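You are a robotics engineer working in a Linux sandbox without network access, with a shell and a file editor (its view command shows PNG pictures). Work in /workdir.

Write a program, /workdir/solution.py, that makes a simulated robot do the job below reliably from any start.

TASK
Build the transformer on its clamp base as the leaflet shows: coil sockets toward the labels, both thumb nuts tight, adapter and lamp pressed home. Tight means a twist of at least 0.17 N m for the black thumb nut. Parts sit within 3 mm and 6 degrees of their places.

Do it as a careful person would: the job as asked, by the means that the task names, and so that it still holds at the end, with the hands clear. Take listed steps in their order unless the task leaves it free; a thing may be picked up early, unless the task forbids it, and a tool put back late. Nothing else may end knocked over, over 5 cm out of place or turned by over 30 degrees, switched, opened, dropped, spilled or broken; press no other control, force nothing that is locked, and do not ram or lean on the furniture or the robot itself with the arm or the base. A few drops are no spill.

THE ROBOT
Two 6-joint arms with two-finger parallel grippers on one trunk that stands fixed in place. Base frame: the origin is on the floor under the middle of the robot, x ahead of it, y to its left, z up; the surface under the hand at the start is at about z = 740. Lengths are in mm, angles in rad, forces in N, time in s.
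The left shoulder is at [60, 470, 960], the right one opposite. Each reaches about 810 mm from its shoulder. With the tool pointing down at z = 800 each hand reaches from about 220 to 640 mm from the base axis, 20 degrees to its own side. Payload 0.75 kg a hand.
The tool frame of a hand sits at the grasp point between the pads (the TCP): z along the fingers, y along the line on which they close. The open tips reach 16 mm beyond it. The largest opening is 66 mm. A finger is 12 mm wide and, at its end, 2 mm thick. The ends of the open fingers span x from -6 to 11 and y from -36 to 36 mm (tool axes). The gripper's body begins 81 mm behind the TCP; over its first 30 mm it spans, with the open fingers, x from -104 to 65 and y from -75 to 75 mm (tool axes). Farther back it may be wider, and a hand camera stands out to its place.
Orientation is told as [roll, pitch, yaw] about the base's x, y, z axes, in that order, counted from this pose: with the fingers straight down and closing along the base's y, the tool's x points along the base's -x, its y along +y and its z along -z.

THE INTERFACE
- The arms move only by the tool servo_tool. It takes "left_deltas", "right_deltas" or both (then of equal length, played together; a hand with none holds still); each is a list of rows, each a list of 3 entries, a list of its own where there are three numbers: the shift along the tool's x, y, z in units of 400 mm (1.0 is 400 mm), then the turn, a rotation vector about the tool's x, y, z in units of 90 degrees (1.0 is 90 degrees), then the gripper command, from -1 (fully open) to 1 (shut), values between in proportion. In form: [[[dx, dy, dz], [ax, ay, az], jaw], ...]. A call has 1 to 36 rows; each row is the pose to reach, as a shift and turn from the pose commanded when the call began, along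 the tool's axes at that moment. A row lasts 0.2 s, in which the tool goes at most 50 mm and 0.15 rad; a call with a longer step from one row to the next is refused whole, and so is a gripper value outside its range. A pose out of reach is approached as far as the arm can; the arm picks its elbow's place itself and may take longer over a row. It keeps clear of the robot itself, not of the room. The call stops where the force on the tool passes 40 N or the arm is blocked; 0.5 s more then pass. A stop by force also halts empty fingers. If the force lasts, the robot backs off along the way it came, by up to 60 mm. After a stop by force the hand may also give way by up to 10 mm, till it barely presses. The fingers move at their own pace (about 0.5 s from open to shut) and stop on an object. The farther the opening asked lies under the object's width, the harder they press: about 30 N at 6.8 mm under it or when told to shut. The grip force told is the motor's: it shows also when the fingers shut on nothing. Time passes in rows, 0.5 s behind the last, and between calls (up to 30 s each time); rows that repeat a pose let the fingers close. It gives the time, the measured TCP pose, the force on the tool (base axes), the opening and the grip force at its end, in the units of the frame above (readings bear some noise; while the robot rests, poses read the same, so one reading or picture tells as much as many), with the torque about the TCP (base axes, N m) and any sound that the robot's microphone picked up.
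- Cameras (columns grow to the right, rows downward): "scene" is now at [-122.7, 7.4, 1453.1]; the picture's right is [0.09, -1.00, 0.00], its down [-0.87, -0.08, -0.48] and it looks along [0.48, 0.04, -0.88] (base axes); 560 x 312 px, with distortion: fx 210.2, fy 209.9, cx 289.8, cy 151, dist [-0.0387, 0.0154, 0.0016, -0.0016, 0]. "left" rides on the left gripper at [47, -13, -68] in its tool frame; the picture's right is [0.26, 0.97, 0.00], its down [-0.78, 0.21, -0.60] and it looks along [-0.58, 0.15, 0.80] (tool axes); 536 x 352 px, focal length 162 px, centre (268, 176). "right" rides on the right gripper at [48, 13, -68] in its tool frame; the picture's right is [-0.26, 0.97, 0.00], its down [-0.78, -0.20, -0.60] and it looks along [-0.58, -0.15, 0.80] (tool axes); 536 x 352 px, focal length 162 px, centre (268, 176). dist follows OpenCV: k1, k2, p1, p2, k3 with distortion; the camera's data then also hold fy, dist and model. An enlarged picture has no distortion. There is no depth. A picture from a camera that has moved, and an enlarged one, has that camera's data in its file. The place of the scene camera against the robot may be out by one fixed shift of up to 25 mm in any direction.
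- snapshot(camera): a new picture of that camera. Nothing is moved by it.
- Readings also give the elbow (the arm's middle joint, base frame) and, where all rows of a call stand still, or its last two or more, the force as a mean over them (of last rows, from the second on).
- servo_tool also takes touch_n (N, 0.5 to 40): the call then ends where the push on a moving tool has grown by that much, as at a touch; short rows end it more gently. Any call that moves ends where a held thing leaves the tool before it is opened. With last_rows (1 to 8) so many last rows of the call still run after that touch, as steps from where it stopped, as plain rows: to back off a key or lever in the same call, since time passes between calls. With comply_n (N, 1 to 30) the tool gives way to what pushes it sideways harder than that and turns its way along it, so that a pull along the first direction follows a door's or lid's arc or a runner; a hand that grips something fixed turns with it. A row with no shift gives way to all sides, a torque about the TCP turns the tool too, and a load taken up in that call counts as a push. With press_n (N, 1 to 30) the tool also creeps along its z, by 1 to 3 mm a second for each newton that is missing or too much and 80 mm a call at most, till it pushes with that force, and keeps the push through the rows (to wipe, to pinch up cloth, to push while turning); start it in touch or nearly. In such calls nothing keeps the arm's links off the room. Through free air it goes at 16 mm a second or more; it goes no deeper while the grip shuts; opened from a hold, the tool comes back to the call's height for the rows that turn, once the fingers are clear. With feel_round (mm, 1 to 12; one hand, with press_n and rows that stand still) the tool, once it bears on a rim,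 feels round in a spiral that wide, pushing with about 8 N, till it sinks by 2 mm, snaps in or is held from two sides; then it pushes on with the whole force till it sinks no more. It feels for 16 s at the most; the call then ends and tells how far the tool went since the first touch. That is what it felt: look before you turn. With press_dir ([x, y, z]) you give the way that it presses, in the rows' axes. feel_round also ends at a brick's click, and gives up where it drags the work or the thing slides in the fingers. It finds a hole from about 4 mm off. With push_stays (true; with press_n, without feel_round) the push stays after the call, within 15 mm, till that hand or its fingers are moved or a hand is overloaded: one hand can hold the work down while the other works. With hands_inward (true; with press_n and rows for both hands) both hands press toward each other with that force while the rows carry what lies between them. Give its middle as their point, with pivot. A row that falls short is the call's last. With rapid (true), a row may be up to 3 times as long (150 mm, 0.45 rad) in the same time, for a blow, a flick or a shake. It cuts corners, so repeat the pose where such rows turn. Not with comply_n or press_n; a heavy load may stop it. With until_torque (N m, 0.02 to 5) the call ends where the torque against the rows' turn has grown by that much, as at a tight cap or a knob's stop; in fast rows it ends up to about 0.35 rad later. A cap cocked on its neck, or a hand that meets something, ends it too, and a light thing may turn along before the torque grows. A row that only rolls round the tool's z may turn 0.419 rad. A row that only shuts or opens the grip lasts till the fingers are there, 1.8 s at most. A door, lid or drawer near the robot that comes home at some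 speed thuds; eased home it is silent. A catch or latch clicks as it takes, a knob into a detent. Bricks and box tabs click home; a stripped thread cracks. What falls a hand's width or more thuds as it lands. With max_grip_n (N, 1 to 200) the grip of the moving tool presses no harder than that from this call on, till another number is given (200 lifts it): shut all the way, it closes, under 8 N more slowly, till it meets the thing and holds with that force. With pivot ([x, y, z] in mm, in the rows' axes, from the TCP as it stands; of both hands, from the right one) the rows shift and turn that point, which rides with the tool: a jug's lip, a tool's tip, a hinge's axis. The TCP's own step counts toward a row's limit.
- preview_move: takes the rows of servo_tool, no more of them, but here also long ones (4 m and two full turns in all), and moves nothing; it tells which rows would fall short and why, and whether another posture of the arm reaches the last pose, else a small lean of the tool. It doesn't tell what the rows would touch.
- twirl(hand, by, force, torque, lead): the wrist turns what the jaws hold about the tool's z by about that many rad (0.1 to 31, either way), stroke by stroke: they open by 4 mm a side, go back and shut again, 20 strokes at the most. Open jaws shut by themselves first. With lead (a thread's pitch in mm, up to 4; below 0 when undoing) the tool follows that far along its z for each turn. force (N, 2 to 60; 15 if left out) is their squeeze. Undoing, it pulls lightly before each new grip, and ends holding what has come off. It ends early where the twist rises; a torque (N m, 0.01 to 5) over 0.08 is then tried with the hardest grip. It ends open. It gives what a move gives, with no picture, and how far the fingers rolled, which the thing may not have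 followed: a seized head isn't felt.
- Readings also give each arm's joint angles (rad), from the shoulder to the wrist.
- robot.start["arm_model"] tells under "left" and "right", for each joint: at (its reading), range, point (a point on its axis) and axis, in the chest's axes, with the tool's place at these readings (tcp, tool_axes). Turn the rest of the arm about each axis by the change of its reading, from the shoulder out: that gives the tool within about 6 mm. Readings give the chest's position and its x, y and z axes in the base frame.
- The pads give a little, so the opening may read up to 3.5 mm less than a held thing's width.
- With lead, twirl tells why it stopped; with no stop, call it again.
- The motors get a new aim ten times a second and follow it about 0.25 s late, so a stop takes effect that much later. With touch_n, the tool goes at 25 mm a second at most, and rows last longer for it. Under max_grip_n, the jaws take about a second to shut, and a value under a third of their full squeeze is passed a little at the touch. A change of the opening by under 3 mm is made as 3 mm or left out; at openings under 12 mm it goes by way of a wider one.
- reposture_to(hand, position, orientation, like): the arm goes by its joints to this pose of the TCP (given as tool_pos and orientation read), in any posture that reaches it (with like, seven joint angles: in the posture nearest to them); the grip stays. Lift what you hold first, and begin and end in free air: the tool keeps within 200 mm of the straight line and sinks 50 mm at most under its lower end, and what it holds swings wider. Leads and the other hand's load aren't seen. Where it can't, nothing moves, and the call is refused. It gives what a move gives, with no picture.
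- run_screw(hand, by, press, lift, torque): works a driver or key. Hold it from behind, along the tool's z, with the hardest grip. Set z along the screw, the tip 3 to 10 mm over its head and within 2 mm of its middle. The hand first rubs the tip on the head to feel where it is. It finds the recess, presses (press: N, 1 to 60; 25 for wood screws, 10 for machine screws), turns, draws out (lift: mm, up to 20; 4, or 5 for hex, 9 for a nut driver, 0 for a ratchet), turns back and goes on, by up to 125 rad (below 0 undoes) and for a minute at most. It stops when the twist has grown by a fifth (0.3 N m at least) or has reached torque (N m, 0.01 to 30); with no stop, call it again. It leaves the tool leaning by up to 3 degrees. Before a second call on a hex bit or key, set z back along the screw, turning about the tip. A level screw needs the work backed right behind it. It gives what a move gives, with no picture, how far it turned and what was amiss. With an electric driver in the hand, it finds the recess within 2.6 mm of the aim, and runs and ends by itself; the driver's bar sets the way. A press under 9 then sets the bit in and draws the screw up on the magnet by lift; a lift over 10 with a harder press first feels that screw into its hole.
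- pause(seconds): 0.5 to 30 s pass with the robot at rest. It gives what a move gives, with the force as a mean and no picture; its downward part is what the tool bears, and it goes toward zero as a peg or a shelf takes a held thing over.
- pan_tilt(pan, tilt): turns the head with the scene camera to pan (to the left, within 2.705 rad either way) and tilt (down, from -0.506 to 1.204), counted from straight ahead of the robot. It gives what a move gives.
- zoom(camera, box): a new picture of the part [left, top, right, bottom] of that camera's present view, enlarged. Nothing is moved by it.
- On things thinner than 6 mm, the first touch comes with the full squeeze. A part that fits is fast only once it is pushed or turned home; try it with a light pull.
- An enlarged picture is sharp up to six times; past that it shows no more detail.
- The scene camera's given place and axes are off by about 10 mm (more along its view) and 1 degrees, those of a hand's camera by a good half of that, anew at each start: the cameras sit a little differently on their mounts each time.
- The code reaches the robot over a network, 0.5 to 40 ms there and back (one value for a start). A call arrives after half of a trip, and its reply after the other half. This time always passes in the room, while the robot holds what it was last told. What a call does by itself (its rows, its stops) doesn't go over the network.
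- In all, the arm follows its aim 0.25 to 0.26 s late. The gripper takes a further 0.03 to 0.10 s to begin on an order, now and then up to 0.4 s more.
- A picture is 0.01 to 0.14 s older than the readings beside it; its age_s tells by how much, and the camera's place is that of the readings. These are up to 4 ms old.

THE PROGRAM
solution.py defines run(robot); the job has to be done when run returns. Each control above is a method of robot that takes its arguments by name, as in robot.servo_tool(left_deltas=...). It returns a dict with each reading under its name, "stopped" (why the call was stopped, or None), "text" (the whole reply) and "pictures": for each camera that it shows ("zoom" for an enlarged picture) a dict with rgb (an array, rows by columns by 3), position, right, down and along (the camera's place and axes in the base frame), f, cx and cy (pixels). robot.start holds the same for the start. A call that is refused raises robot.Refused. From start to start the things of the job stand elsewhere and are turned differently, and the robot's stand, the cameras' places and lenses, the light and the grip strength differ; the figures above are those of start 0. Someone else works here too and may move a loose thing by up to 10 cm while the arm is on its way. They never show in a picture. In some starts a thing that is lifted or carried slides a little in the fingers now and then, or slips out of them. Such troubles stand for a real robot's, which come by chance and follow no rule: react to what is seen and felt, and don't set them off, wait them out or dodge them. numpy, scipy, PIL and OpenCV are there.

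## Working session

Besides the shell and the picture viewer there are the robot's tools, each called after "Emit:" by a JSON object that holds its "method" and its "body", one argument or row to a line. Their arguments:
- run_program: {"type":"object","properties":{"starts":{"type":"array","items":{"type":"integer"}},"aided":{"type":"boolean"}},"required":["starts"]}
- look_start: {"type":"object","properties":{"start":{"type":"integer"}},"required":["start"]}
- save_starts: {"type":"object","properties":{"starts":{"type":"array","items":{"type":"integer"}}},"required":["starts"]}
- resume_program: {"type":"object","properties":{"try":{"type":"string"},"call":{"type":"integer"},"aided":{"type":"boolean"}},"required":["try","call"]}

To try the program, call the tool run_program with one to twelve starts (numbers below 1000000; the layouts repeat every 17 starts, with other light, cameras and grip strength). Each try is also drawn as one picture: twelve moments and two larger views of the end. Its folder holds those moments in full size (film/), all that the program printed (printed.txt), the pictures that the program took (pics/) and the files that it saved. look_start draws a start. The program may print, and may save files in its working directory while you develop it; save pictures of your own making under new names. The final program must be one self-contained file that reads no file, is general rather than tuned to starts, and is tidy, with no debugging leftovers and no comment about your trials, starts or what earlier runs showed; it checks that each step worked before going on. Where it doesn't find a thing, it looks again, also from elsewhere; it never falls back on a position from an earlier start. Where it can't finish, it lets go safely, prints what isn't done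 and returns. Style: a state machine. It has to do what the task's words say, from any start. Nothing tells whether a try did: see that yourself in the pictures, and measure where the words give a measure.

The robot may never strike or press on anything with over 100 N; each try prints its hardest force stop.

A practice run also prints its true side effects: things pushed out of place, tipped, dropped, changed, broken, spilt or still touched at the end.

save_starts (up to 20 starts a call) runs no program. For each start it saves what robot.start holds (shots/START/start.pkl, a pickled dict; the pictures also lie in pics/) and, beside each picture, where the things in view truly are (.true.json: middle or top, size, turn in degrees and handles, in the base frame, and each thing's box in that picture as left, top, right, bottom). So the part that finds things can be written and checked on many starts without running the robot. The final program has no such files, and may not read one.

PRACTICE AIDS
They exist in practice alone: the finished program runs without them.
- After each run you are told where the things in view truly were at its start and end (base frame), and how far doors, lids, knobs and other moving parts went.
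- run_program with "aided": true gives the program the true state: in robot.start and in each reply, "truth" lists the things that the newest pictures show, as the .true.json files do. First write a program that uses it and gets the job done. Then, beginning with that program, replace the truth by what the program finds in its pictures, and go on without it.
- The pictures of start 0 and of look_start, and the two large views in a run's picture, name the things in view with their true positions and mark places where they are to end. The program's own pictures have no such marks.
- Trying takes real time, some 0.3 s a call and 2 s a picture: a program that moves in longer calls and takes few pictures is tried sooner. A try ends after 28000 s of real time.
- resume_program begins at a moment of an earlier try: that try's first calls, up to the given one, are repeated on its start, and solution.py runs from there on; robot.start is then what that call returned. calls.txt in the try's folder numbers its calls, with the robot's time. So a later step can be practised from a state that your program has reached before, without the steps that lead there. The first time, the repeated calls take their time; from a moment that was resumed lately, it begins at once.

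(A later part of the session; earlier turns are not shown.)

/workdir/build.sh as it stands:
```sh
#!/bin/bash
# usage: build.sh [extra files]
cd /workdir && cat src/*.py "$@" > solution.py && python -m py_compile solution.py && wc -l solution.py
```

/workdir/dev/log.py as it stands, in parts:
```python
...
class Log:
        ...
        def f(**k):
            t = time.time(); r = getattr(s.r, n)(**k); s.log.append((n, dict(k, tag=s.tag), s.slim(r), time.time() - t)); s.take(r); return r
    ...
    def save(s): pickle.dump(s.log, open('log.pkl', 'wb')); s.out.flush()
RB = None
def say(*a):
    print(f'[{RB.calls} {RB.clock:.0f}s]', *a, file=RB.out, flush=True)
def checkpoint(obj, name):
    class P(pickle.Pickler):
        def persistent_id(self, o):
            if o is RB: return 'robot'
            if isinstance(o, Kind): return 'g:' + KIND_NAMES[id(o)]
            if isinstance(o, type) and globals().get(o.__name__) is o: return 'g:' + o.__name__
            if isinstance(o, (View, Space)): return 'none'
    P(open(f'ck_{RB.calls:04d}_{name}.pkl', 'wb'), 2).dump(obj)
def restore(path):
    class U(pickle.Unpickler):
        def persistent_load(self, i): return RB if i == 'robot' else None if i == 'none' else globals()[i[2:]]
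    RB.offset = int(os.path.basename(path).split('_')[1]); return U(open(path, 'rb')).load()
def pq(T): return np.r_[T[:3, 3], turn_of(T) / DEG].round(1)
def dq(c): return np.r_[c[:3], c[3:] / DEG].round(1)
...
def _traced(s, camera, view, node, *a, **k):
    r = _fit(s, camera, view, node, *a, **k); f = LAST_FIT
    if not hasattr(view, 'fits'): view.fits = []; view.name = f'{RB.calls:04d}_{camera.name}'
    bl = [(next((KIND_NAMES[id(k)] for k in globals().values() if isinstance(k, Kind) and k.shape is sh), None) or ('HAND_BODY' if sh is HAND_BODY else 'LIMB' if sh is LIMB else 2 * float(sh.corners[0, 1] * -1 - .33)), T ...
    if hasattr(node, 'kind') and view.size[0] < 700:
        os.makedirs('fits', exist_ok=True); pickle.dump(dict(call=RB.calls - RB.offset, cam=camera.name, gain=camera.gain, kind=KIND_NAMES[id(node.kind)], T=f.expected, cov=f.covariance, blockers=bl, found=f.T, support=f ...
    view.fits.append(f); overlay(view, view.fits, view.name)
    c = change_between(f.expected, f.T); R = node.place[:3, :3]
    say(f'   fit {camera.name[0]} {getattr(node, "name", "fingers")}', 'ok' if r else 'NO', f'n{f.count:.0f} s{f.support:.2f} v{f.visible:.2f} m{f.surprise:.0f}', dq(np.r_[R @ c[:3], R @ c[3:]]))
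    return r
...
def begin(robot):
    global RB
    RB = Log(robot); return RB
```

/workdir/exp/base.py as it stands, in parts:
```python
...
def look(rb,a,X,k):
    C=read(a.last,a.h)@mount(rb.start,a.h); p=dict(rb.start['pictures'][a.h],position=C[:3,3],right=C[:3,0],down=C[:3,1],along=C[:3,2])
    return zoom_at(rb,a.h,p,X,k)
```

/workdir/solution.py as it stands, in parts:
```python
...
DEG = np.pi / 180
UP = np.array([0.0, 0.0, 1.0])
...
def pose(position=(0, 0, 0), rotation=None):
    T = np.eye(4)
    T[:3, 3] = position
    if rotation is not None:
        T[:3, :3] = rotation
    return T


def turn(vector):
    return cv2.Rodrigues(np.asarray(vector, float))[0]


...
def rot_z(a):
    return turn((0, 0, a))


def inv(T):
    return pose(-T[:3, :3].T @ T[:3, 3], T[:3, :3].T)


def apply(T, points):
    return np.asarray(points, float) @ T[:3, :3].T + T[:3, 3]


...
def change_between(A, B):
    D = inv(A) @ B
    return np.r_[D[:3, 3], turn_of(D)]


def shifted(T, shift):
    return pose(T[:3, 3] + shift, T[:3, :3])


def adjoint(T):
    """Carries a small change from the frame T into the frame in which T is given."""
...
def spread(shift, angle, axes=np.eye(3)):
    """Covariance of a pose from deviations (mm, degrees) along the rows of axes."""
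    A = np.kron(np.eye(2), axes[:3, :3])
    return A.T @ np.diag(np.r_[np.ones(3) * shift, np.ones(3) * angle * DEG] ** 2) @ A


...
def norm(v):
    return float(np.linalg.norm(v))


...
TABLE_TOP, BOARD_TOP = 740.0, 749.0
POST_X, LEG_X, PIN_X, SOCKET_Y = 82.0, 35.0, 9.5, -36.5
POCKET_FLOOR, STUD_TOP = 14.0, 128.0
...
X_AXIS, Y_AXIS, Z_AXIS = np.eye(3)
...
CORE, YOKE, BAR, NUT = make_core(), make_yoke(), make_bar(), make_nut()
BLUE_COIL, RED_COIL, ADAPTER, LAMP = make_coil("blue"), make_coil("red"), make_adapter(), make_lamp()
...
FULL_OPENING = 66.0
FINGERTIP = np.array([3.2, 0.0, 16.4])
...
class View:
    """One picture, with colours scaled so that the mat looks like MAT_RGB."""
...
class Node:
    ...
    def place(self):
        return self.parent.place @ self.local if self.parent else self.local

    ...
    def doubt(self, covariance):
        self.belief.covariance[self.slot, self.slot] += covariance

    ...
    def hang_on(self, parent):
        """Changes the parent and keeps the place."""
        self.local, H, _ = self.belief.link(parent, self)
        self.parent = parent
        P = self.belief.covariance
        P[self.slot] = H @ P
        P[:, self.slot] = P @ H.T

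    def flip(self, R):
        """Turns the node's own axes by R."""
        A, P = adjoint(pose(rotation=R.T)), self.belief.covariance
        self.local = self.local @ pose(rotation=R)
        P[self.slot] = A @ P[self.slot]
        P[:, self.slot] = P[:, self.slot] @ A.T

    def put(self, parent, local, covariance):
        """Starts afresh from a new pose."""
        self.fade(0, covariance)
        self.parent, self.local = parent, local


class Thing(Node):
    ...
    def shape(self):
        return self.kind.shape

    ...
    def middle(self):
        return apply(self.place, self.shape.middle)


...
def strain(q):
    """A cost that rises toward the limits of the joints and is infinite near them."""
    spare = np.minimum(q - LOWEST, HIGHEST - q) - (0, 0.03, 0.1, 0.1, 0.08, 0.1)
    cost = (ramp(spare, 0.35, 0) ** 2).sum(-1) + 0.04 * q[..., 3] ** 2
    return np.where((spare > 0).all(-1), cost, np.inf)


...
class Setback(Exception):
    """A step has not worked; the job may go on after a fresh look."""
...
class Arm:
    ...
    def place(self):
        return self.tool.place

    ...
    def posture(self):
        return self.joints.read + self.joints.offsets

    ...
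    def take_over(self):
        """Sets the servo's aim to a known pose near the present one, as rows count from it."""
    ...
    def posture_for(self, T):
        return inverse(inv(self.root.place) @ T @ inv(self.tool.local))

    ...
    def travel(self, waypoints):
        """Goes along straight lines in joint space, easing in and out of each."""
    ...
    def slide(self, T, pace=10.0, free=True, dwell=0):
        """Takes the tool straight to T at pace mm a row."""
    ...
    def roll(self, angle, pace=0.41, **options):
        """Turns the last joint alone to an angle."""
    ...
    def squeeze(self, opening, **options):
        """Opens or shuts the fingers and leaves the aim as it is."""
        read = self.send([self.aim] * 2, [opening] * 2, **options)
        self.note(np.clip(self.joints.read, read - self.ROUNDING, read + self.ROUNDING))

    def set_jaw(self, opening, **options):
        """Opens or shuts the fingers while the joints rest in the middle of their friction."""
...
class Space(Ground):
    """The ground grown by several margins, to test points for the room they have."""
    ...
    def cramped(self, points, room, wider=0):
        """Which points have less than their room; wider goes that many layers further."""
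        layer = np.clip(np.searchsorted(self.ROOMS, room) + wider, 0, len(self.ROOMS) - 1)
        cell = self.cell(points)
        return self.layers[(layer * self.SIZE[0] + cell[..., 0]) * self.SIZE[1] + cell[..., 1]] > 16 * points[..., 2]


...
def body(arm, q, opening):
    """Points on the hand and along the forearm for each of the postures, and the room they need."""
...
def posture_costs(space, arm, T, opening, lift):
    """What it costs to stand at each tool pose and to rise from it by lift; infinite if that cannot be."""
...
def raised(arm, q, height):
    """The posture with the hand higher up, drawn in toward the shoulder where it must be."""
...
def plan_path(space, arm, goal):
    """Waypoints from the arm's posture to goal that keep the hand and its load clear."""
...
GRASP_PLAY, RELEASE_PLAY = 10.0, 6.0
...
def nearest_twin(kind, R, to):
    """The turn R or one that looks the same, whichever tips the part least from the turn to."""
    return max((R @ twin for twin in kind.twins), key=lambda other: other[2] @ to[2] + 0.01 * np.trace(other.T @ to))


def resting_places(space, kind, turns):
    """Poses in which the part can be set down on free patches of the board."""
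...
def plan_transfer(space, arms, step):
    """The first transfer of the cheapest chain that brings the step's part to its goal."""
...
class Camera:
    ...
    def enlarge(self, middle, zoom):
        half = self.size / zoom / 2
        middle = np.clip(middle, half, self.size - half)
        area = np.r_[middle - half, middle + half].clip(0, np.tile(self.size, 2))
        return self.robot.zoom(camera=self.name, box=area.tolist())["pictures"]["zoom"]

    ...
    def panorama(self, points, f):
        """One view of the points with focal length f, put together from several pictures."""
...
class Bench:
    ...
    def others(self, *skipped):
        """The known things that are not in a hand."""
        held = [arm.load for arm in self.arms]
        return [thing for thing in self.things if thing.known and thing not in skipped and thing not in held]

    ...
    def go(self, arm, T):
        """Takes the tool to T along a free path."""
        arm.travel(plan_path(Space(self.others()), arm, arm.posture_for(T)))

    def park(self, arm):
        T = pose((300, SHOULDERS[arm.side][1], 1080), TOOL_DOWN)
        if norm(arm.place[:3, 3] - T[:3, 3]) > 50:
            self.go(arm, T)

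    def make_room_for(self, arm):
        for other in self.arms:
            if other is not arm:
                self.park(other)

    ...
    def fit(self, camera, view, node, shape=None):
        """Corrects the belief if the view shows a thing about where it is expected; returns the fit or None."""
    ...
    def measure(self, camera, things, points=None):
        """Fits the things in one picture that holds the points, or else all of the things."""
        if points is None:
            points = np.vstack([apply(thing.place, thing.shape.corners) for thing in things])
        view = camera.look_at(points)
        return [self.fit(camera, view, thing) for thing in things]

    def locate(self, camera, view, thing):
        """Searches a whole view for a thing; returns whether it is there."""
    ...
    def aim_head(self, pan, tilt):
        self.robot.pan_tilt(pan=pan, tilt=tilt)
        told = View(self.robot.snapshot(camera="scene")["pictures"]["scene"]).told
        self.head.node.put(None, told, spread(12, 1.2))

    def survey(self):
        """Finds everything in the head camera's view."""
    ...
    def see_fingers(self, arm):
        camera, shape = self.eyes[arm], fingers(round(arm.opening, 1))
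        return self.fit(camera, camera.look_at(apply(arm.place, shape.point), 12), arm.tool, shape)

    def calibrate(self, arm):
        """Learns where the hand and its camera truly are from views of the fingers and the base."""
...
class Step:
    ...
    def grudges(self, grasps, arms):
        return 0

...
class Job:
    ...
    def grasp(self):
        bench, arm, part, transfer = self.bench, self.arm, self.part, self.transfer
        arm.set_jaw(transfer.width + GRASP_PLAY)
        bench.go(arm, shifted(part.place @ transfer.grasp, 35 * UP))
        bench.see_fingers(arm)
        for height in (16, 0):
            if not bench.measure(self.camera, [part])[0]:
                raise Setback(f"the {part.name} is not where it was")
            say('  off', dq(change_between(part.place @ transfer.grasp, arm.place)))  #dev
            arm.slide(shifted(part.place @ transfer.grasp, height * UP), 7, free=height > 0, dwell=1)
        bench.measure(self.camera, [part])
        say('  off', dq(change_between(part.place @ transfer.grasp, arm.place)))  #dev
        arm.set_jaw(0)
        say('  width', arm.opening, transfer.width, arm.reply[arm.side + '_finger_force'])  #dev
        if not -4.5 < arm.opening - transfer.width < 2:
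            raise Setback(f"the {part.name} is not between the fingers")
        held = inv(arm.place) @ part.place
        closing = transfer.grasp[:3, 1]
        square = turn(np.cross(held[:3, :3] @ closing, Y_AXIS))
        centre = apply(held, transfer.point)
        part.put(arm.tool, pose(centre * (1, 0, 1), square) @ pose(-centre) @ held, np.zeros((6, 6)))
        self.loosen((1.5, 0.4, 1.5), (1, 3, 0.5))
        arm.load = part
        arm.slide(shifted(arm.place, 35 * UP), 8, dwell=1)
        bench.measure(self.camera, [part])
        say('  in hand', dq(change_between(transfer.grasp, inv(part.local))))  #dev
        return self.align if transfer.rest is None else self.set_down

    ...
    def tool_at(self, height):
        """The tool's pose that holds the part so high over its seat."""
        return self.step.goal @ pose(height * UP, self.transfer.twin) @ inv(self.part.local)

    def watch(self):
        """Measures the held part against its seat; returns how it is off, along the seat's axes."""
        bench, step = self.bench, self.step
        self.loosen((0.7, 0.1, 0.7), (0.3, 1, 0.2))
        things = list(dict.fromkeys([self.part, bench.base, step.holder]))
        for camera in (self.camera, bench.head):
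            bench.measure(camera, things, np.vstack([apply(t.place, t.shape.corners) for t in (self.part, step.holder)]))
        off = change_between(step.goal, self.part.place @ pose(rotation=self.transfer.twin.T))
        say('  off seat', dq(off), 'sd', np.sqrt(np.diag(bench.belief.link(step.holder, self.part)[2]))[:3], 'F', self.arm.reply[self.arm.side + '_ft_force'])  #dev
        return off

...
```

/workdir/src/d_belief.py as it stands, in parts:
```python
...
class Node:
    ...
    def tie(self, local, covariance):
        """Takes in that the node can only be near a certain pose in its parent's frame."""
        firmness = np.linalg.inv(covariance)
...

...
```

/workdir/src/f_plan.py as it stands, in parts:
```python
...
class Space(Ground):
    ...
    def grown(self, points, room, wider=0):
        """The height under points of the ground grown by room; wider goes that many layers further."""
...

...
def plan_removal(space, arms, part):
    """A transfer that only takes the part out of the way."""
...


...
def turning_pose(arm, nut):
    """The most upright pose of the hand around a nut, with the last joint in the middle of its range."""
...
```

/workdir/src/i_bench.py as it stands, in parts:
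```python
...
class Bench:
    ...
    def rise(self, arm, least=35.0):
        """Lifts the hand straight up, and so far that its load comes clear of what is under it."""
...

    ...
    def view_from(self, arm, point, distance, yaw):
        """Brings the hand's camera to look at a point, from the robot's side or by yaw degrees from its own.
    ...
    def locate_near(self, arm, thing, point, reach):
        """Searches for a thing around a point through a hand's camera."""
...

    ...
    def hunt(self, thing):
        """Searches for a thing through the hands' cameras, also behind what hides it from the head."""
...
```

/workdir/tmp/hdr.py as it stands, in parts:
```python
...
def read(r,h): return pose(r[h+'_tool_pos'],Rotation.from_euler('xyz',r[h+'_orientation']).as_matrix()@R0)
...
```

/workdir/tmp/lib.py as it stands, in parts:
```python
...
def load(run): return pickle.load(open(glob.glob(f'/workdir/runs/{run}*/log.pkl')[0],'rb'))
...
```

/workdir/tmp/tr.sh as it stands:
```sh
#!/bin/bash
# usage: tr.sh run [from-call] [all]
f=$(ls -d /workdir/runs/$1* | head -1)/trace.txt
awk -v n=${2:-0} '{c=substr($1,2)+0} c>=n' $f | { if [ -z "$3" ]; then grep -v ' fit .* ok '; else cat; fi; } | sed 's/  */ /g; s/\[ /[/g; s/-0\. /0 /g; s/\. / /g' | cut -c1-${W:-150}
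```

```bash
cd /workdir && cat > src/j_job.py <<'EOF'


# ---------------------------------------------------------------------------
# The leaflet's steps
# ---------------------------------------------------------------------------

class Step:
    """A part, the thing that takes it, and its seat on that thing.

    depth: the height over the seat at which it enters its guide.  stop: the height at which it stands
    until it is fastened.  play: how far it can be off when seated.  layer: it covers lower layers."""

    def __init__(self, part, holder, seat, depth, play, layer=None, stop=0.0):
        self.part, self.holder, self.seat = part, holder, pose(seat)
        self.depth, self.play, self.layer, self.stop = depth, play, layer, stop
        self.fast, self.done, self.tries = not stop, False, 0

    @property
    def goal(self):
        return self.holder.place @ self.seat

    @property
    def built(self):
        return self.part.known and self.part.parent is self.holder

    def twin(self):
        """Of the turns that leave the part the same, the one that brings it nearest to its seat."""
        return max(self.part.kind.twins, key=lambda R: np.trace(self.goal[:3, :3].T @ self.part.place[:3, :3] @ R))

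    def offset(self):
        """How the part is off its seat, along the seat's axes."""
        off = change_between(self.goal, self.part.place @ pose(rotation=self.twin()))
        off[5] *= self.part.kind is not NUT
        return off

    def entered(self):
        off = self.offset()
        return norm(off[:2]) < 2.3 and norm(off[3:]) < 5 * DEG and -4 < off[2] < max(self.depth - 3, 2)

    def seated(self):
        return self.entered() and self.offset()[2] < 2

    def lose(self):
        self.part.hang_on(None)
        self.fast, self.done = not self.stop, False

    def covers(self, other):
        return self.built and None not in (self.layer, other.layer) and self.layer > other.layer

    def awkwardness(self, T):
        """A cost for tool poses at the seat: what is screwed or pressed is best held from above."""
        lean = np.arccos(np.clip(-T[:, 2, 2], -1, 1))
        return lean ** 2 if self.stop else np.zeros(len(T))


def leaflet_steps(things):
    _, _, base, red, blue, bar, core, yoke, lamp, adapter, *nuts = things
    return [Step(core, base, (0, 0, POCKET_FLOOR + 35), 19, spread((0.5, 0.5, 1), (0.5, 0.2, 0.5)), layer=0),
            Step(blue, core, (-LEG_X, 0, 7), 50, spread((0.5, 0.5, 1), (0.5, 0.5, 2)), layer=1),
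            Step(red, core, (LEG_X, 0, 7), 50, spread((0.5, 0.5, 1), (0.5, 0.5, 2)), layer=1),
            Step(yoke, core, (0, 0, 45), 0, spread((3, 3, 0.3), (0.3, 0.3, 5)), layer=2),
            Step(bar, base, (0, 0, 109), 24, spread((0.6, 0.6, 1), (0.5, 0.3, 0.4)), layer=3),
            Step(nuts[0], base, (-POST_X, 0, 121.5), 14, spread((0.3, 0.3, 6), (1, 1, 60)), stop=5.5),
            Step(nuts[1], base, (POST_X, 0, 121.5), 14, spread((0.3, 0.3, 6), (1, 1, 60)), stop=5.5),
            Step(adapter, blue, (0, SOCKET_Y, 11.5), 15, spread((0.5, 0.5, 6), 1), stop=6),
            Step(lamp, red, (0, SOCKET_Y, 11.5), 15, spread((0.5, 0.5, 6), 1), stop=6)]


# ---------------------------------------------------------------------------
# The job: a state machine. Each state is a method that returns the next one.
# ---------------------------------------------------------------------------

class Job:
    MAX_TRIES = 24  # grasps and setbacks for one step
    HEAD_POSES = ((0.0, 0.85), (0.15, 0.8), (-0.15, 0.9))
    STROKE, NUT_OPENING = 2.0, 34.0  # rad to either side, mm
    RUNNING_GRIP, FULL_GRIP = 10, 200  # N
    SNUG, TIGHT = 0.17, 0.33  # N m as read, with the wrist's own friction
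    PUSHES = (6, 12, 18, 24, 30)  # N

    def __init__(self, robot):
        self.bench = Bench(robot)
        self.steps = leaflet_steps(self.bench.things)
        self.step, self.arm, self.transfer = self.steps[0], self.bench.arms[0], None
        self.calibrated, self.mishaps = False, 0

    @property
    def part(self):
        return self.step.part

    @property
    def camera(self):
        return self.bench.eyes[self.arm]

    def after_setback(self, state, trouble):
        print(f"{self.part.name}: {trouble}")
        self.step.tries += 1
        self.mishaps += 1
        if state == self.finish:
            return self.report
        if state == self.give_up:
            return self.finish
        return self.recover if self.step.tries <= self.MAX_TRIES else self.give_up

    # Looking and deciding

    def start(self):
        for arm in self.bench.arms:
            arm.take_over()
        return self.search

    def search(self):
        """Looks over the table with the arms out of the way, and closer for what the next step needs."""
        bench = self.bench
        for arm in bench.arms:
            bench.park(arm)
        if not bench.board.known:
            bench.aim_head(*self.HEAD_POSES[self.step.tries % len(self.HEAD_POSES)])
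        bench.survey()
        if not bench.board.known:
            raise Setback("the board is not in sight")
        if bench.base.known and not self.calibrated:
            for arm in bench.arms[::-1]:
                bench.calibrate(arm)
            self.calibrated = True
        self.pick_step()
        for thing in (bench.base, self.part):
            if not thing.known and not bench.hunt(thing):
                bench.decoys.clear()
                raise Setback(f"the {thing.name} is not in sight")
        if not self.step.built and self.step.entered():
            self.part.hang_on(self.step.holder)
        return self.check

    def check(self):
        """Looks from close by whether the parts put on last sit in their places."""
        bench = self.bench
        steps = [step for step in self.steps if step.built][-2:]
        if any(step.stop for step in steps):
            steps = [step for step in steps if step.stop]
        for step in steps:
            step.part.doubt(spread(1.2, 1.2))
        unseen, looks = list(steps), 0
        for arm, yaw in itertools.product(sorted(bench.arms, key=lambda arm: arm is not self.arm), (30, 70, 0)):
            if not unseen or looks == 3:
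                break
            point = np.mean([step.part.middle for step in unseen], 0)
            if any(bench.view_from(arm, point, distance, yaw) for distance in (190, 230, 280)):
                arm.set_jaw(FULL_OPENING)
                bench.base.doubt(spread((1, 1, 0), (0, 0, 0.5)))
                seen, *parts = bench.measure(bench.eyes[arm], [bench.base] + [step.part for step in unseen])
                if seen == 0:
                    raise Setback("the base is not where it was")
                say('  check', [(s.part.name, p, dq(s.offset())) for s, p in zip(unseen, parts)])  #dev
                unseen = [step for step, seen in zip(unseen, parts) if not (seen and seen > 0.45 and step.entered())]
                looks += 1
        for step in steps:
            if step in unseen:
                step.lose()
                step.part.known = False
            else:
                step.part.flip(step.twin())
                step.done = step.fast and step.seated()
                if step.done or step.stop:
                    step.part.tie(step.seat, step.play)
        return self.choose

    def pick_step(self):
        """Takes up the first step that is not done; a post gets the nearest nut that is free."""
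        self.step = step = next((step for step in self.steps if not step.done), self.step)
        if step.part.kind is NUT and not step.built:
            rival = next(other for other in self.steps if other.part.kind is NUT and other is not step)
            distances = [norm(nut.middle - step.goal[:3, 3]) if nut.known else np.inf for nut in (step.part, rival.part)]
            if distances[1] < distances[0] and not rival.built:
                step.part, rival.part = rival.part, step.part

    def choose(self):
        """Decides what to do next, and with which hand and grasp."""
        bench = self.bench
        self.pick_step()
        step = self.step
        if step.done:
            return self.finish
        step.tries += 1
        if step.tries > self.MAX_TRIES:
            return self.give_up
        if not (self.part.known and bench.base.known and self.calibrated):
            return self.search
        if self.part.kind is NUT and step.built:
            return self.run_down
        in_the_way = [other for other in self.steps if other.covers(step)]
        if in_the_way:
            self.step = in_the_way[-1]
            self.transfer = plan_removal(Space(bench.others(self.part)), bench.arms, self.part)
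        else:
            self.transfer = plan_transfer(Space(bench.others(self.part)), bench.arms, step)
        if not self.transfer:
            self.part.known = False
            self.step.lose()
            raise Setback("no way to take it to its place")
        self.arm, self.mishaps = self.transfer.arm, 0
        say(self.part.name, self.arm.side, 'at', pq(self.part.place), 'grasp', pq(self.transfer.grasp), 'rest', self.transfer.rest is not None and pq(self.transfer.rest))  #dev
        return self.approach

    # Picking up

    def approach(self):
        """Hovers over the part and makes sure that it lies as planned."""
        bench, arm, part = self.bench, self.arm, self.part
        bench.make_room_for(arm)
        space, planned = Space(bench.others()), part.place
        at_part = arm.posture_for(planned @ self.transfer.grasp)
        for height in (55, 75, 100, 130, 165):
            hover = raised(arm, at_part, height)
            points, room = body(arm, hover[None], FULL_OPENING)
            if not space.cramped(points, room + 6).any():
                break
        arm.travel(plan_path(space, arm, hover))
        arm.set_jaw(FULL_OPENING)
        part.doubt(spread((2, 2, 0.3), (1, 1, 3), planned))
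        if (bench.measure(self.camera, [part])[0] or 0) < 0.5:
            self.step.lose()
            if not bench.locate_near(arm, part, part.middle, part.shape.radius + 40):
                bench.decoys.append((part.kind, apply(planned, part.shape.middle)))
                raise Setback("it is not where it was")
            return self.choose
        moved = change_between(planned, part.place)
        return self.grasp if norm(moved[:3]) < 8 and norm(moved[3:]) < 10 * DEG else self.choose

    def grasp(self):
        bench, arm, part, transfer = self.bench, self.arm, self.part, self.transfer
        arm.set_jaw(transfer.width + GRASP_PLAY)
        bench.go(arm, shifted(part.place @ transfer.grasp, 35 * UP))
        bench.see_fingers(arm)
        for height in (16, 0, 0):
            if bench.measure(self.camera, [part])[0] == 0:
                raise Setback("it is not where it was")
            target = shifted(part.place @ transfer.grasp, height * UP)
            say('  off', dq(change_between(target, arm.place)))  #dev
            if norm(change_between(target, arm.place)[:3]) > 2:
                arm.slide(target, 7, free=height > 0, dwell=1)
        arm.set_jaw(0, max_grip_n=self.FULL_GRIP)
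        say('  width', arm.opening, transfer.width, arm.reply[arm.side + '_finger_force'])  #dev
        if not -4.5 < arm.opening - transfer.width < 2:
            arm.grudges.append(arm.place)
            raise Setback("it is not between the fingers")
        plugged = self.step.built and self.step.stop
        self.step.lose()
        held = inv(arm.place) @ part.place
        square = turn(np.cross(held[:3, :3] @ transfer.grasp[:3, 1], Y_AXIS))
        centre = apply(held, transfer.point)
        part.put(arm.tool, pose(centre * (1, 0, 1), square) @ pose(-centre) @ held, np.zeros((6, 6)))
        arm.load = part
        self.loosen(1.5, 3)
        if plugged:
            part.flip(self.step.twin())
            return self.press
        bench.rise(arm)
        self.see_load(1, 3)
        say('  in hand', dq(change_between(transfer.grasp, inv(part.local))))  #dev
        return self.carry

    def loosen(self, shift, angle):
        """Allows for the held part's sliding (mm) and turning (degrees) between the pads."""
        across = adjoint(inv(self.part.local) @ pose(FINGERTIP - 5 * UP))
        self.part.doubt(across @ spread((shift, shift / 6, shift), (angle / 4, angle, angle / 6)) @ across.T)

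    def holds_part(self):
        return self.arm.load is not None and self.arm.opening > self.transfer.width - 4.5

    def see_load(self, shift, angle, others=()):
        """Measures how the part sits in the fingers, along with other things in the same picture."""
        if not self.holds_part():
            raise Setback("it has slipped from the fingers")
        self.loosen(shift, angle)
        seen = self.bench.measure(self.camera, [self.part, *others], [self.part, *others[-1:]])
        if seen[0] is not None and seen[0] < 0.45:
            self.loosen(6, 15)
            if self.bench.measure(self.camera, [self.part])[0] == 0:
                raise Setback("it has slid in the fingers")
        return seen[1:]

    # Putting down

    def carry(self):
        """Decides where the part can go with the grasp that the hand truly has."""
        arm, part, step, transfer = self.arm, self.part, self.step, self.transfer
        space, grasp = Space(self.bench.others()), inv(part.local)
        if transfer.to_seat and self.mishaps < 3:
            goals = np.array([step.goal @ pose(rotation=twin) @ grasp for twin in part.kind.twins])
            costs = posture_costs(space, arm, goals, transfer.width + RELEASE_PLAY, step.depth + 14, lenient=True)
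            if np.isfinite(costs.min()):
                part.flip(part.kind.twins[(costs + step.awkwardness(goals)).argmin()].T)
                return self.align
        now = part.place[:3, :3]
        places = [] if transfer.rest is None else [transfer.rest]
        for turns in ([], [nearest_twin(part.kind, R, now) for R in part.kind.rests]):
            places += resting_places(space, part.kind, turns) if turns else []
            if places:
                costs = posture_costs(space, arm, np.array(places) @ grasp, transfer.width + RELEASE_PLAY, 30, lenient=True)
                if np.isfinite(costs.min()):
                    transfer.to_seat, transfer.rest = False, places[(costs - np.array(places)[:, 2, :3] @ now[2]).argmin()]
                    return self.set_down
        return self.abandon

    def set_down(self):
        bench, arm, part, rest = self.bench, self.arm, self.part, self.transfer.rest
        bench.go(arm, shifted(rest, 20 * UP) @ inv(part.local))
        self.see_load(2, 3)
        view = View(self.camera.enlarge(self.camera.size / 2, 1), self.camera.gain)
        for thing in (bench.board, bench.base):
            bench.fit(self.camera, view, thing)
        arm.slide(shifted(rest, 5 * UP) @ inv(part.local), 7, dwell=1)
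        arm.slide(shifted(rest, -2 * UP) @ inv(part.local), 3, free=False, dwell=1)
        self.let_go()
        part.put(None, pose(np.r_[part.place[:2, 3], rest[2, 3]], rest[:3, :3]), spread((2, 2, 0.3), (1, 1, 4), rest))
        bench.rise(arm)
        part.known = bench.measure(self.camera, [part])[0] != 0
        return self.choose

    def abandon(self):
        """Lowers the part as it is onto the freest spot of the board, and lets it settle as it will."""
        bench, arm, part = self.bench, self.arm, self.part
        space, skin = Space(bench.others()), apply(part.place, part.kind.skin)
        shifts = np.array([(x, y, 0.0) for x in range(-240, 241, 20) for y in range(-300, 301, 20)])
        hand, room = body(arm, arm.posture[None], arm.opening)
        points, room = np.vstack([skin, hand[0, :-8]]), np.r_[np.full(len(skin), 3), room[:-8]]
        for shift in shifts:
            shift[2] = (space.grown(points + shift, room) - points[:, 2]).max()
        goals = np.array([shifted(arm.place, shift) for shift in shifts])
        costs = strain(arm.posture_for(goals), 0.08) + shifts[:, 2] / 3 + np.linalg.norm(goals[:, :2, 3] - (380, 0), axis=1) / 60
        bench.go(arm, shifted(goals[costs.argmin()], 15 * UP))
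        arm.slide(goals[costs.argmin()], 4, free=False, dwell=1)
        self.let_go()
        part.known = False
        bench.rise(arm)
        return self.search

    def let_go(self):
        self.arm.set_jaw(self.transfer.width + RELEASE_PLAY)
        self.part.hang_on(None)
        self.arm.load = None

    # Fitting a part into its seat

    def tool_at(self, height):
        """The tool's pose that holds the part so high over its seat."""
        return self.step.goal @ pose(height * UP) @ inv(self.part.local)

    def watch(self, shift=0.7, angle=1.0):
        """Measures the held part against its seat; returns how it is off."""
        bench, step = self.bench, self.step
        below = list(dict.fromkeys([bench.base, step.holder]))
        bench.base.doubt(spread((0.2, 0.2, 0), (0, 0, 0.1)))
        near = self.see_load(shift, angle, below)
        far = bench.measure(bench.head, [*below, self.part], [self.part, step.holder])
        if not any(near + far[:-1]):
            raise Setback("the base is not where it was")
        say('  off seat', dq(step.offset()), 'F', self.arm.reply[self.arm.side + '_ft_force'], truth_off(self))  #dev
        return step.offset()

    def align(self):
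        """Brings the part right over the mouth of its guide."""
        bench, arm, step = self.bench, self.arm, self.step
        bench.go(arm, self.tool_at(step.depth + 16))
        before = self.part.local
        self.watch(2, 3)
        slid = change_between(before, self.part.local)
        if norm(slid[:3]) > 5 or norm(slid[3:]) > 6 * DEG:
            return self.carry
        for height in (9, 5, 2):
            arm.slide(self.tool_at(step.depth + height), 4, dwell=1)
            self.watch()
        return self.insert

    def insert(self):
        arm, step = self.arm, self.step
        if not any(node is step.holder and np.allclose(T, step.seat) for node, T, _ in self.part.haunts):
            self.part.haunts += [(step.holder, shifted(step.seat, height * UP), spread((2, 2, 3), 4))
                                 for height in {0, step.stop, step.depth}]
        if step.depth:
            arm.slide(self.tool_at(step.depth - 5), 2, free=False, dwell=1)
            if self.watch()[2] > step.depth - 2:
                raise Setback("it has come down on the rim")
        arm.slide(self.tool_at(step.stop - 2), 4, free=False, dwell=1)
        if self.watch()[2] > max(step.depth - 2, 2.5):
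            raise Setback("it does not go down")
        return self.press if self.part.kind in (ADAPTER, LAMP) else self.release

    def press(self):
        """Pushes a module down harder and harder until it snaps home."""
        arm, step = self.arm, self.step
        try:
            for push in self.PUSHES:
                arm.push = -push * UP
                arm.slide(self.tool_at(step.stop - 2), 2, free=False, dwell=2)
                say('  push', push, arm.reply[arm.side + '_ft_force'], arm.reply.get('heard'), truth_off(self))  #dev
                step.fast = "snap" in str(arm.reply.get("heard")) or self.watch()[2] < 1.5
                if step.fast:
                    break
        except Setback as trouble:
            print(f"{self.part.name}: {trouble}")
            step.fast = True
        arm.push = np.zeros(3)
        arm.grudges.append(arm.place)
        return self.release

    def release(self):
        bench, arm, step, part = self.bench, self.arm, self.step, self.part
        height = step.offset()[2]
        self.let_go()
        part.hang_on(step.holder)
        part.shift(np.r_[0, 0, -height / 2, 0, 0, 0])
        part.doubt(spread((0.7, 0.7, abs(height) / 2 + 1), 1))
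        bench.rise(arm)
        bench.base.doubt(spread((1, 1, 0), (0, 0, 0.5)))
        seen = bench.measure(self.camera, [bench.base, part], [part, step.holder])[1]
        say('  released', dq(step.offset()), truth_off(self))  #dev
        return self.run_down if part.kind is NUT and seen and step.entered() else self.check

    # Screwing a nut

    def centre_on_nut(self, roll):
        """Brings the open fingers around the nut, with the last joint at the angle roll."""
        bench, arm, nut = self.bench, self.arm, self.part
        for _ in range(5):
            nut.doubt(spread((0, 0, 0.5), 0))
            bench.base.doubt(spread((0.3, 0.3, 0), (0, 0, 0.2)))
            if bench.measure(self.camera, [bench.base, nut])[1] == 0:
                raise Setback("it is not on its stud")
            T = turning_pose(arm, nut) @ pose(rotation=rot_z(roll))
            off = change_between(T, arm.place)
            if norm(off[:2]) < 0.9 and abs(off[2]) < 1.2:
                break
            arm.slide(shifted(T, 8 * UP * (off[2] < -15)), 5, dwell=1)

    def grip_nut(self, force):
        self.arm.squeeze(0, max_grip_n=force)
        if not 19 < self.arm.opening < 27:
            raise Setback("it is not between the fingers")

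    def run_down(self):
        """Spins the nut down its stud, with a grip so light that it slips once the nut bears on the bar."""
        bench, step, nut = self.bench, self.step, self.part
        nut.flip(step.twin())
        nut.tie(step.seat, step.play)
        self.arm = arm = min(bench.arms, key=lambda arm: norm(arm.root.place[:2, 3] - nut.middle[:2]))
        bench.make_room_for(arm)
        bench.go(arm, shifted(turning_pose(arm, nut) @ pose(rotation=rot_z(-self.STROKE)), 25 * UP))
        arm.set_jaw(self.NUT_OPENING)
        bench.see_fingers(arm)
        for _ in range(18):
            self.centre_on_nut(-self.STROKE)
            self.grip_nut(self.RUNNING_GRIP)
            arm.roll(self.STROKE)
            snug = arm.twist > self.SNUG and step.offset()[2] < 3
            say('  stroke twist', round(arm.twist, 2), arm.opening, arm.reply[arm.side + '_finger_force'], 'h', step.offset()[2].round(1), truth_off(self))  #dev
            arm.squeeze(self.NUT_OPENING)
            if snug:
                return self.tighten
            arm.roll(-self.STROKE)
        if step.offset()[2] < 2:
            return self.tighten
        raise Setback("it does not go down its thread")

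    def tighten(self):
        """Turns the nut in small steps with the full grip until it resists firmly twice in a row."""
        arm, step = self.arm, self.step
        for _ in range(8):
            arm.roll(-0.8)
            self.centre_on_nut(-0.8)
            self.grip_nut(self.FULL_GRIP)
            firm = 0
            while firm < 2 and arm.posture[5] < 0.8:
                arm.roll(arm.posture[5] + (0.02 if firm else 0.08))
                firm = firm + 1 if arm.twist > self.TIGHT else 0
                say('  tighten', arm.posture[5].round(2), round(arm.twist, 2), arm.opening, arm.reply.get('heard'), truth_off(self))  #dev
            arm.squeeze(self.NUT_OPENING)
            if firm == 2:
                step.fast = True
                self.bench.rise(arm)
                return self.check
        raise Setback("it does not get tight")

    # Setbacks and the end

    def recover(self):
        """Frees the hand; then tries again with the part that it holds, or takes a fresh look."""
        bench, arm = self.bench, self.arm
        arm.push = np.zeros(3)
        if self.holds_part():
            if self.mishaps == 3:
                arm.grudges.append(arm.place)
            bench.rise(arm, 15)
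            arm.take_over()
            if self.mishaps > 5:
                return self.abandon
            if bench.measure(bench.head, [bench.base])[0] == 0:
                bench.base.known = bench.locate(bench.head, bench.head.panorama(bench.WORK_AREA, 1150), bench.base) or True
            self.see_load(2, 4)
            return self.carry
        if arm.load:
            arm.load.hang_on(None)
            arm.load.known, arm.load = False, None
        if arm.jaw < arm.opening - 1:
            arm.set_jaw(arm.opening + RELEASE_PLAY)
        if arm.place[2, 3] < BOARD_TOP + 180:
            bench.rise(arm)
        for arm in bench.arms:
            if not arm.synced:
                arm.take_over()
        return self.search

    def give_up(self):
        if self.holds_part():
            self.bench.rise(self.arm, 15)
            self.abandon()
        return self.finish

    def finish(self):
        for arm in self.bench.arms:
            self.bench.park(arm)
        return self.report

    def report(self):
        undone = [step.part.name for step in self.steps if not step.done]
        print("Not done: " + ", ".join(undone) if undone else "The transformer is built.")


def run(robot):
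    job = Job(robot)
    state = job.start
    while state:
        try:
            state = state()
        except (Setback, robot.Refused) as trouble:
            state = job.after_setback(state, trouble)
EOF
cat > dev/main.py <<'EOF'
RESUME = None
MAX_CALLS = 2200
TRUE_NAMES = {'core': 'horseshoe core', 'yoke': 'iron yoke', 'bar': 'clamp bar', 'blue coil': 'blue coil', 'red coil': 'red coil', 'thumb nut': 'black thumb nut', 'adapter': 'coax adapter', 'lamp': 'white lamp module'}
def truth_off(job):
    """true offset of the part's middle from its seat, in the base's axes"""
    try:
        b = RB.truth['clamp base'][0]; B = pose(np.r_[b['centre'][:2], 749], rot_z(b['yaw'] * DEG))
        seat = job.step.seat; h = job.step.holder
        for s in job.steps[::-1]:
            if s.part is h: seat = s.seat @ seat; h = s.holder
        want = apply(seat, job.part.shape.middle)
        t = min(RB.truth[TRUE_NAMES[job.part.name]], key=lambda t: norm(apply(inv(B), t['centre']) - want))
        return f"T{(apply(inv(B), t['centre']) - want).round(0)} y{t['yaw'] - b['yaw']:.0f} t{t['tilt']}"
    except Exception as e:
        return ''
def run(robot):
    rb = begin(robot)
    try:
        if RESUME:
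            job = restore(glob.glob('/workdir/runs/' + RESUME + '*')[0]); state = getattr(job, job.state)
        else:
            job = Job(rb); state = job.start
        while state and rb.calls < MAX_CALLS:
            job.state = state.__name__; say('==', job.state, f'({time.time() - rb.t0:.0f})')
            if job.state in ('choose', 'align', 'search', 'run_down', 'tighten', 'press'): checkpoint(job, job.state)
            try:
                state = state()
            except (Setback, robot.Refused) as e:
                say('SETBACK', job.part.name, e); state = job.after_setback(state, e)
    except Exception:
        say('CRASH', traceback.format_exc()); raise
    finally:
        rb.save()
EOF
python - <<'EOF'
s = open('/workdir/dev/log.py').read()
s = s.replace("'ok' if r else 'NO', f'n{f.count:.0f} s{f.support:.2f} v{f.visible:.2f} m{f.surprise:.0f}'", "'ok' if r else 'hid' if r is None else 'NO', f'n{f.count:.0f} s{f.support:.2f} v{f.visible:.2f} m{c @ np.linalg.solve(f.covariance, c):.0f}'")
open('/workdir/dev/log.py', 'w').write(s)
s = open('/workdir/tmp/tr.sh').read()
s = s.replace("grep -v ' fit .* ok '", "grep -v -E ' fit .* (ok|hid) '")
open('/workdir/tmp/tr.sh', 'w').write(s)
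EOF
./build.sh dev/log.py dev/main.py; python -m pyflakes solution.py 2>/dev/null | head
```

```text
2335 solution.py
```

Emit:
{"method": "run_program", "body": {
  "starts": [0,2,7,9],
  "aided": true
}}

```text
start 0: the program ran to its end; ended at 1052 s after 1098 calls; force stops 0; side effects: none; picture: runs/029_start0/film.png
truly, at the start (base frame, mm): horseshoe core middle [450.0, 265.0, 784.0], turned -90.0 degrees; iron yoke middle [334.0, 255.0, 759.0], turned 29.0 degrees; clamp bar middle [522.0, 265.0, 764.0], turned -90.0 degrees; blue coil middle [432.0, -180.0, 771.0], turned -90.0 degrees; red coil middle [437.0, -98.0, 771.0], turned 81.0 degrees; black thumb nut middle [324.0, -232.0, 756.0], turned 83.0 degrees; black thumb nut middle [345.0, -170.0, 756.0], turned 90.0 degrees; coax adapter middle [478.0, -247.0, 755.0], turned -67.0 degrees; white lamp module middle [302.0, -26.0, 757.0], turned 141.0 degrees; clamp base middle [445.0, 70.0, 813.0], turned -90.0 degrees; transformer kit board middle [435.0, 70.0, 754.0], turned -90.0 degrees; transformer leaflet middle [729.0, 134.0, 873.0], turned -87.0 degrees
truly, at the end (base frame, mm): horseshoe core middle [507.0, 65.0, 798.0], turned 64.0 degrees; iron yoke middle [509.0, 65.0, 843.0], turned 63.0 degrees; clamp bar middle [507.0, 64.0, 858.0], turned 64.0 degrees; blue coil middle [511.0, 102.0, 805.0], turned -116.0 degrees; red coil middle [480.0, 38.0, 805.0], turned -116.0 degrees; black thumb nut middle [331.0, -238.0, 756.0], turned 80.0 degrees; black thumb nut middle [543.0, 138.0, 871.0], turned -9.0 degrees; coax adapter middle [482.0, -265.0, 754.0], turned -75.0 degrees; white lamp module middle [319.0, -31.0, 757.0], turned 138.0 degrees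; orange resistor module middle [528.0, 598.0, 767.0], turned -90.0 degrees; brown resistor module middle [529.0, 643.0, 767.0], turned -90.0 degrees; link module middle [579.0, 598.0, 767.0], turned -90.0 degrees; transistor module middle [529.0, 688.0, 767.0], turned -90.0 degrees
blue coil: the left arm was stopped: stopped in row 12 (left hand): the held thing left the tool; the commanded pose is now the measured one
thumb nut: it has come down on the rim
thumb nut: it has come down on the rim
thumb nut: it has come down on the rim
thumb nut: the left arm was stopped: stopped in row 3 (left hand): the held thing left the tool; the commanded pose is now the measured one
thumb nut: the left arm was stopped: stopped in row 7 (left hand): the held thing left the tool; the commanded pose is now the measured one
thumb nut: the left arm was stopped: stopped in row 7 (left hand): the held thing left the tool; the commanded pose is now the measured one
thumb nut: the left arm was stopped: stopped in row 7 (left hand): the held thing left the tool; the commanded pose is now the measured one
thumb nut: the left arm was stopped: stopped in row 7 (left hand): the held thing left the tool; the commanded pose is now the measured one
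thumb nut: the left arm was stopped: stopped in row 6 (left hand): the held thing left the tool; the commanded pose is now the measured one
thumb nut: the left arm was stopped: stopped in row 3 (left hand): the held thing left the tool; the commanded pose is now the measured one
thumb nut: the left arm was stopped: stopped in row 7 (left hand): the held thing left the tool; the commanded pose is now the measured one
thumb nut: it is not on its stud
thumb nut: the base is not in sight
thumb nut: the base is not in sight
thumb nut: the base is not in sight
Not done: thumb nut, thumb nut, adapter, lamp

start 2: the program ran to its end; ended at 609 s after 642 calls; force stops 0; side effects: none; picture: runs/029_start2/film.png
truly, at the start (base frame, mm): horseshoe core middle [500.0, 215.0, 784.0], turned -90.0 degrees; iron yoke middle [323.0, 224.0, 750.0], turned -76.0 degrees; clamp bar middle [572.0, 215.0, 764.0], turned -90.0 degrees; blue coil middle [469.0, -227.0, 771.0], turned 136.0 degrees; red coil middle [635.0, -190.0, 768.0], turned 180.0 degrees; black thumb nut middle [353.0, -153.0, 756.0], turned 128.0 degrees; black thumb nut middle [384.0, -262.0, 756.0], turned -161.0 degrees; coax adapter middle [575.0, -241.0, 779.0], turned -90.0 degrees; white lamp module middle [647.0, -281.0, 748.0], turned -111.0 degrees; clamp base middle [495.0, 20.0, 813.0], turned -90.0 degrees; transformer kit board middle [485.0, 20.0, 754.0], turned -90.0 degrees
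truly, at the end (base frame, mm): horseshoe core middle [495.0, 20.0, 798.0], turned -90.0 degrees; iron yoke middle [323.0, 224.0, 750.0], turned -76.0 degrees; clamp bar middle [572.0, 215.0, 764.0], turned -90.0 degrees; blue coil middle [483.0, 55.0, 805.0], turned -90.0 degrees; red coil middle [303.0, 1.0, 762.0], turned -90.0 degrees; black thumb nut middle [315.0, -164.0, 747.0], turned 96.0 degrees; black thumb nut middle [384.0, -262.0, 756.0], turned -160.0 degrees; coax adapter middle [575.0, -241.0, 779.0], turned -90.0 degrees; white lamp module middle [647.0, -281.0, 748.0], turned -111.0 degrees; orange resistor module middle [578.0, 548.0, 767.0], turned -90.0 degrees
red coil: it has come down on the rim
red coil: it has come down on the rim
red coil: it has come down on the rim
red coil: it has come down on the rim
red coil: it has come down on the rim
red coil: it has come down on the rim
red coil: it has come down on the rim
red coil: it has come down on the rim
red coil: it has come down on the rim
red coil: it has come down on the rim
red coil: it has come down on the rim
red coil: it has come down on the rim
red coil: it has come down on the rim
red coil: it has come down on the rim
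red coil: it has come down on the rim
red coil: it has come down on the rim
red coil: it has come down on the rim
red coil: it has come down on the rim
Not done: red coil, yoke, bar, thumb nut, thumb nut, adapter, lamp

start 7: the program ran to its end; ended at 1413 s after 2246 calls; force stops 0; side effects: none; picture: runs/029_start7/film.png
truly, at the start (base frame, mm): horseshoe core middle [324.0, 245.0, 784.0], turned -14.0 degrees; iron yoke middle [273.0, 64.0, 750.0], turned 95.0 degrees; clamp bar middle [522.0, 265.0, 764.0], turned -90.0 degrees; blue coil middle [441.0, -156.0, 771.0], turned 86.0 degrees; red coil middle [432.0, -95.0, 771.0], turned -90.0 degrees; black thumb nut middle [569.0, -143.0, 756.0], turned 105.0 degrees; black thumb nut middle [345.0, -170.0, 756.0], turned 90.0 degrees; coax adapter middle [475.0, -288.0, 748.0], turned 170.0 degrees; white lamp module middle [602.0, -246.0, 748.0], turned 177.0 degrees; clamp base middle [445.0, 70.0, 813.0], turned -90.0 degrees; transformer kit board middle [435.0, 70.0, 754.0], turned -90.0 degrees
truly, at the end (base frame, mm): horseshoe core middle [449.0, 85.0, 798.0], turned 101.0 degrees; iron yoke middle [450.0, 84.0, 843.0], turned -78.0 degrees; clamp bar middle [449.0, 85.0, 858.0], turned -79.0 degrees; blue coil middle [430.0, 117.0, 805.0], turned -79.0 degrees; red coil middle [444.0, 49.0, 805.0], turned -79.0 degrees; black thumb nut middle [433.0, 166.0, 871.0], turned -103.0 degrees; black thumb nut middle [465.0, 5.0, 871.0], turned -53.0 degrees; coax adapter middle [475.0, -288.0, 748.0], turned 170.0 degrees; white lamp module middle [602.0, -246.0, 748.0], turned 177.0 degrees; transformer kit board middle [424.0, 83.0, 754.0], turned -91.0 degrees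; clamp base middle [449.0, 86.0, 813.0], turned -79.0 degrees; orange resistor module middle [528.0, 598.0, 767.0], turned -90.0 degrees; brown resistor module middle [529.0, 643.0, 767.0], turned -90.0 degrees; link module middle [579.0, 598.0, 767.0], turned -90.0 degrees; transistor module middle [529.0, 688.0, 767.0], turned -90.0 degrees
thumb nut: the left arm was stopped: stopped in row 3 (left hand): the held thing left the tool; the commanded pose is now the measured one
thumb nut: the right arm was stopped: stopped in row 3 (right hand): the held thing left the tool; the commanded pose is now the measured one
thumb nut: it is not on its stud
thumb nut: the base is not in sight
thumb nut: the base is not in sight
thumb nut: the base is not in sight
thumb nut: the base is not in sight
thumb nut: the base is not in sight
thumb nut: the base is not in sight
thumb nut: the base is not in sight
thumb nut: the base is not in sight
thumb nut: the base is not in sight
thumb nut: the base is not in sight
thumb nut: the base is not in sight
thumb nut: the base is not in sight
thumb nut: the base is not in sight
thumb nut: the base is not in sight
thumb nut: the base is not in sight
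thumb nut: the base is not in sight

start 9: the program ran to its end; ended at 1151 s after 1696 calls; force stops 0; side effects: none; picture: runs/029_start9/film.png
truly, at the start (base frame, mm): horseshoe core middle [450.0, 265.0, 784.0], turned -90.0 degrees; iron yoke middle [333.0, 288.0, 759.0], turned -32.0 degrees; clamp bar middle [522.0, 265.0, 764.0], turned -90.0 degrees; blue coil middle [432.0, -180.0, 771.0], turned -90.0 degrees; red coil middle [608.0, -130.0, 767.0], turned -79.0 degrees; black thumb nut middle [507.0, -92.0, 756.0], turned 82.0 degrees; black thumb nut middle [345.0, -170.0, 756.0], turned 90.0 degrees; coax adapter middle [533.0, -255.0, 751.0], turned -178.0 degrees; white lamp module middle [301.0, -214.0, 757.0], turned -65.0 degrees; clamp base middle [445.0, 70.0, 813.0], turned -90.0 degrees; transformer kit board middle [435.0, 70.0, 754.0], turned -90.0 degrees
truly, at the end (base frame, mm): horseshoe core middle [445.0, 70.0, 798.0], turned -90.0 degrees; iron yoke middle [333.0, 288.0, 759.0], turned -32.0 degrees; clamp bar middle [522.0, 265.0, 764.0], turned -90.0 degrees; blue coil middle [433.0, 105.0, 805.0], turned -90.0 degrees; red coil middle [437.0, 65.0, 842.0], turned -90.0 degrees; black thumb nut middle [507.0, -92.0, 756.0], turned 82.0 degrees; black thumb nut middle [345.0, -170.0, 756.0], turned 90.0 degrees; coax adapter middle [533.0, -255.0, 751.0], turned -178.0 degrees; white lamp module middle [301.0, -214.0, 757.0], turned -64.0 degrees; orange resistor module middle [528.0, 598.0, 767.0], turned -90.0 degrees; brown resistor module middle [529.0, 643.0, 767.0], turned -90.0 degrees; transistor module middle [529.0, 688.0, 767.0], turned -90.0 degrees; link module middle [579.0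, 598.0, 767.0], turned -90.0 degrees
blue coil: it is not where it was
red coil: it has come down on the rim
red coil: it has come down on the rim
red coil: it is not where it was
core: it is not where it was
core: it is not where it was
core: it is not where it was
core: it is not where it was
core: it is not where it was
core: it is not where it was
core: it is not where it was
core: it is not where it was
core: it is not where it was
core: it is not where it was
Not done: core, blue coil, red coil, yoke, bar, thumb nut, thumb nut, adapter, lamp
```

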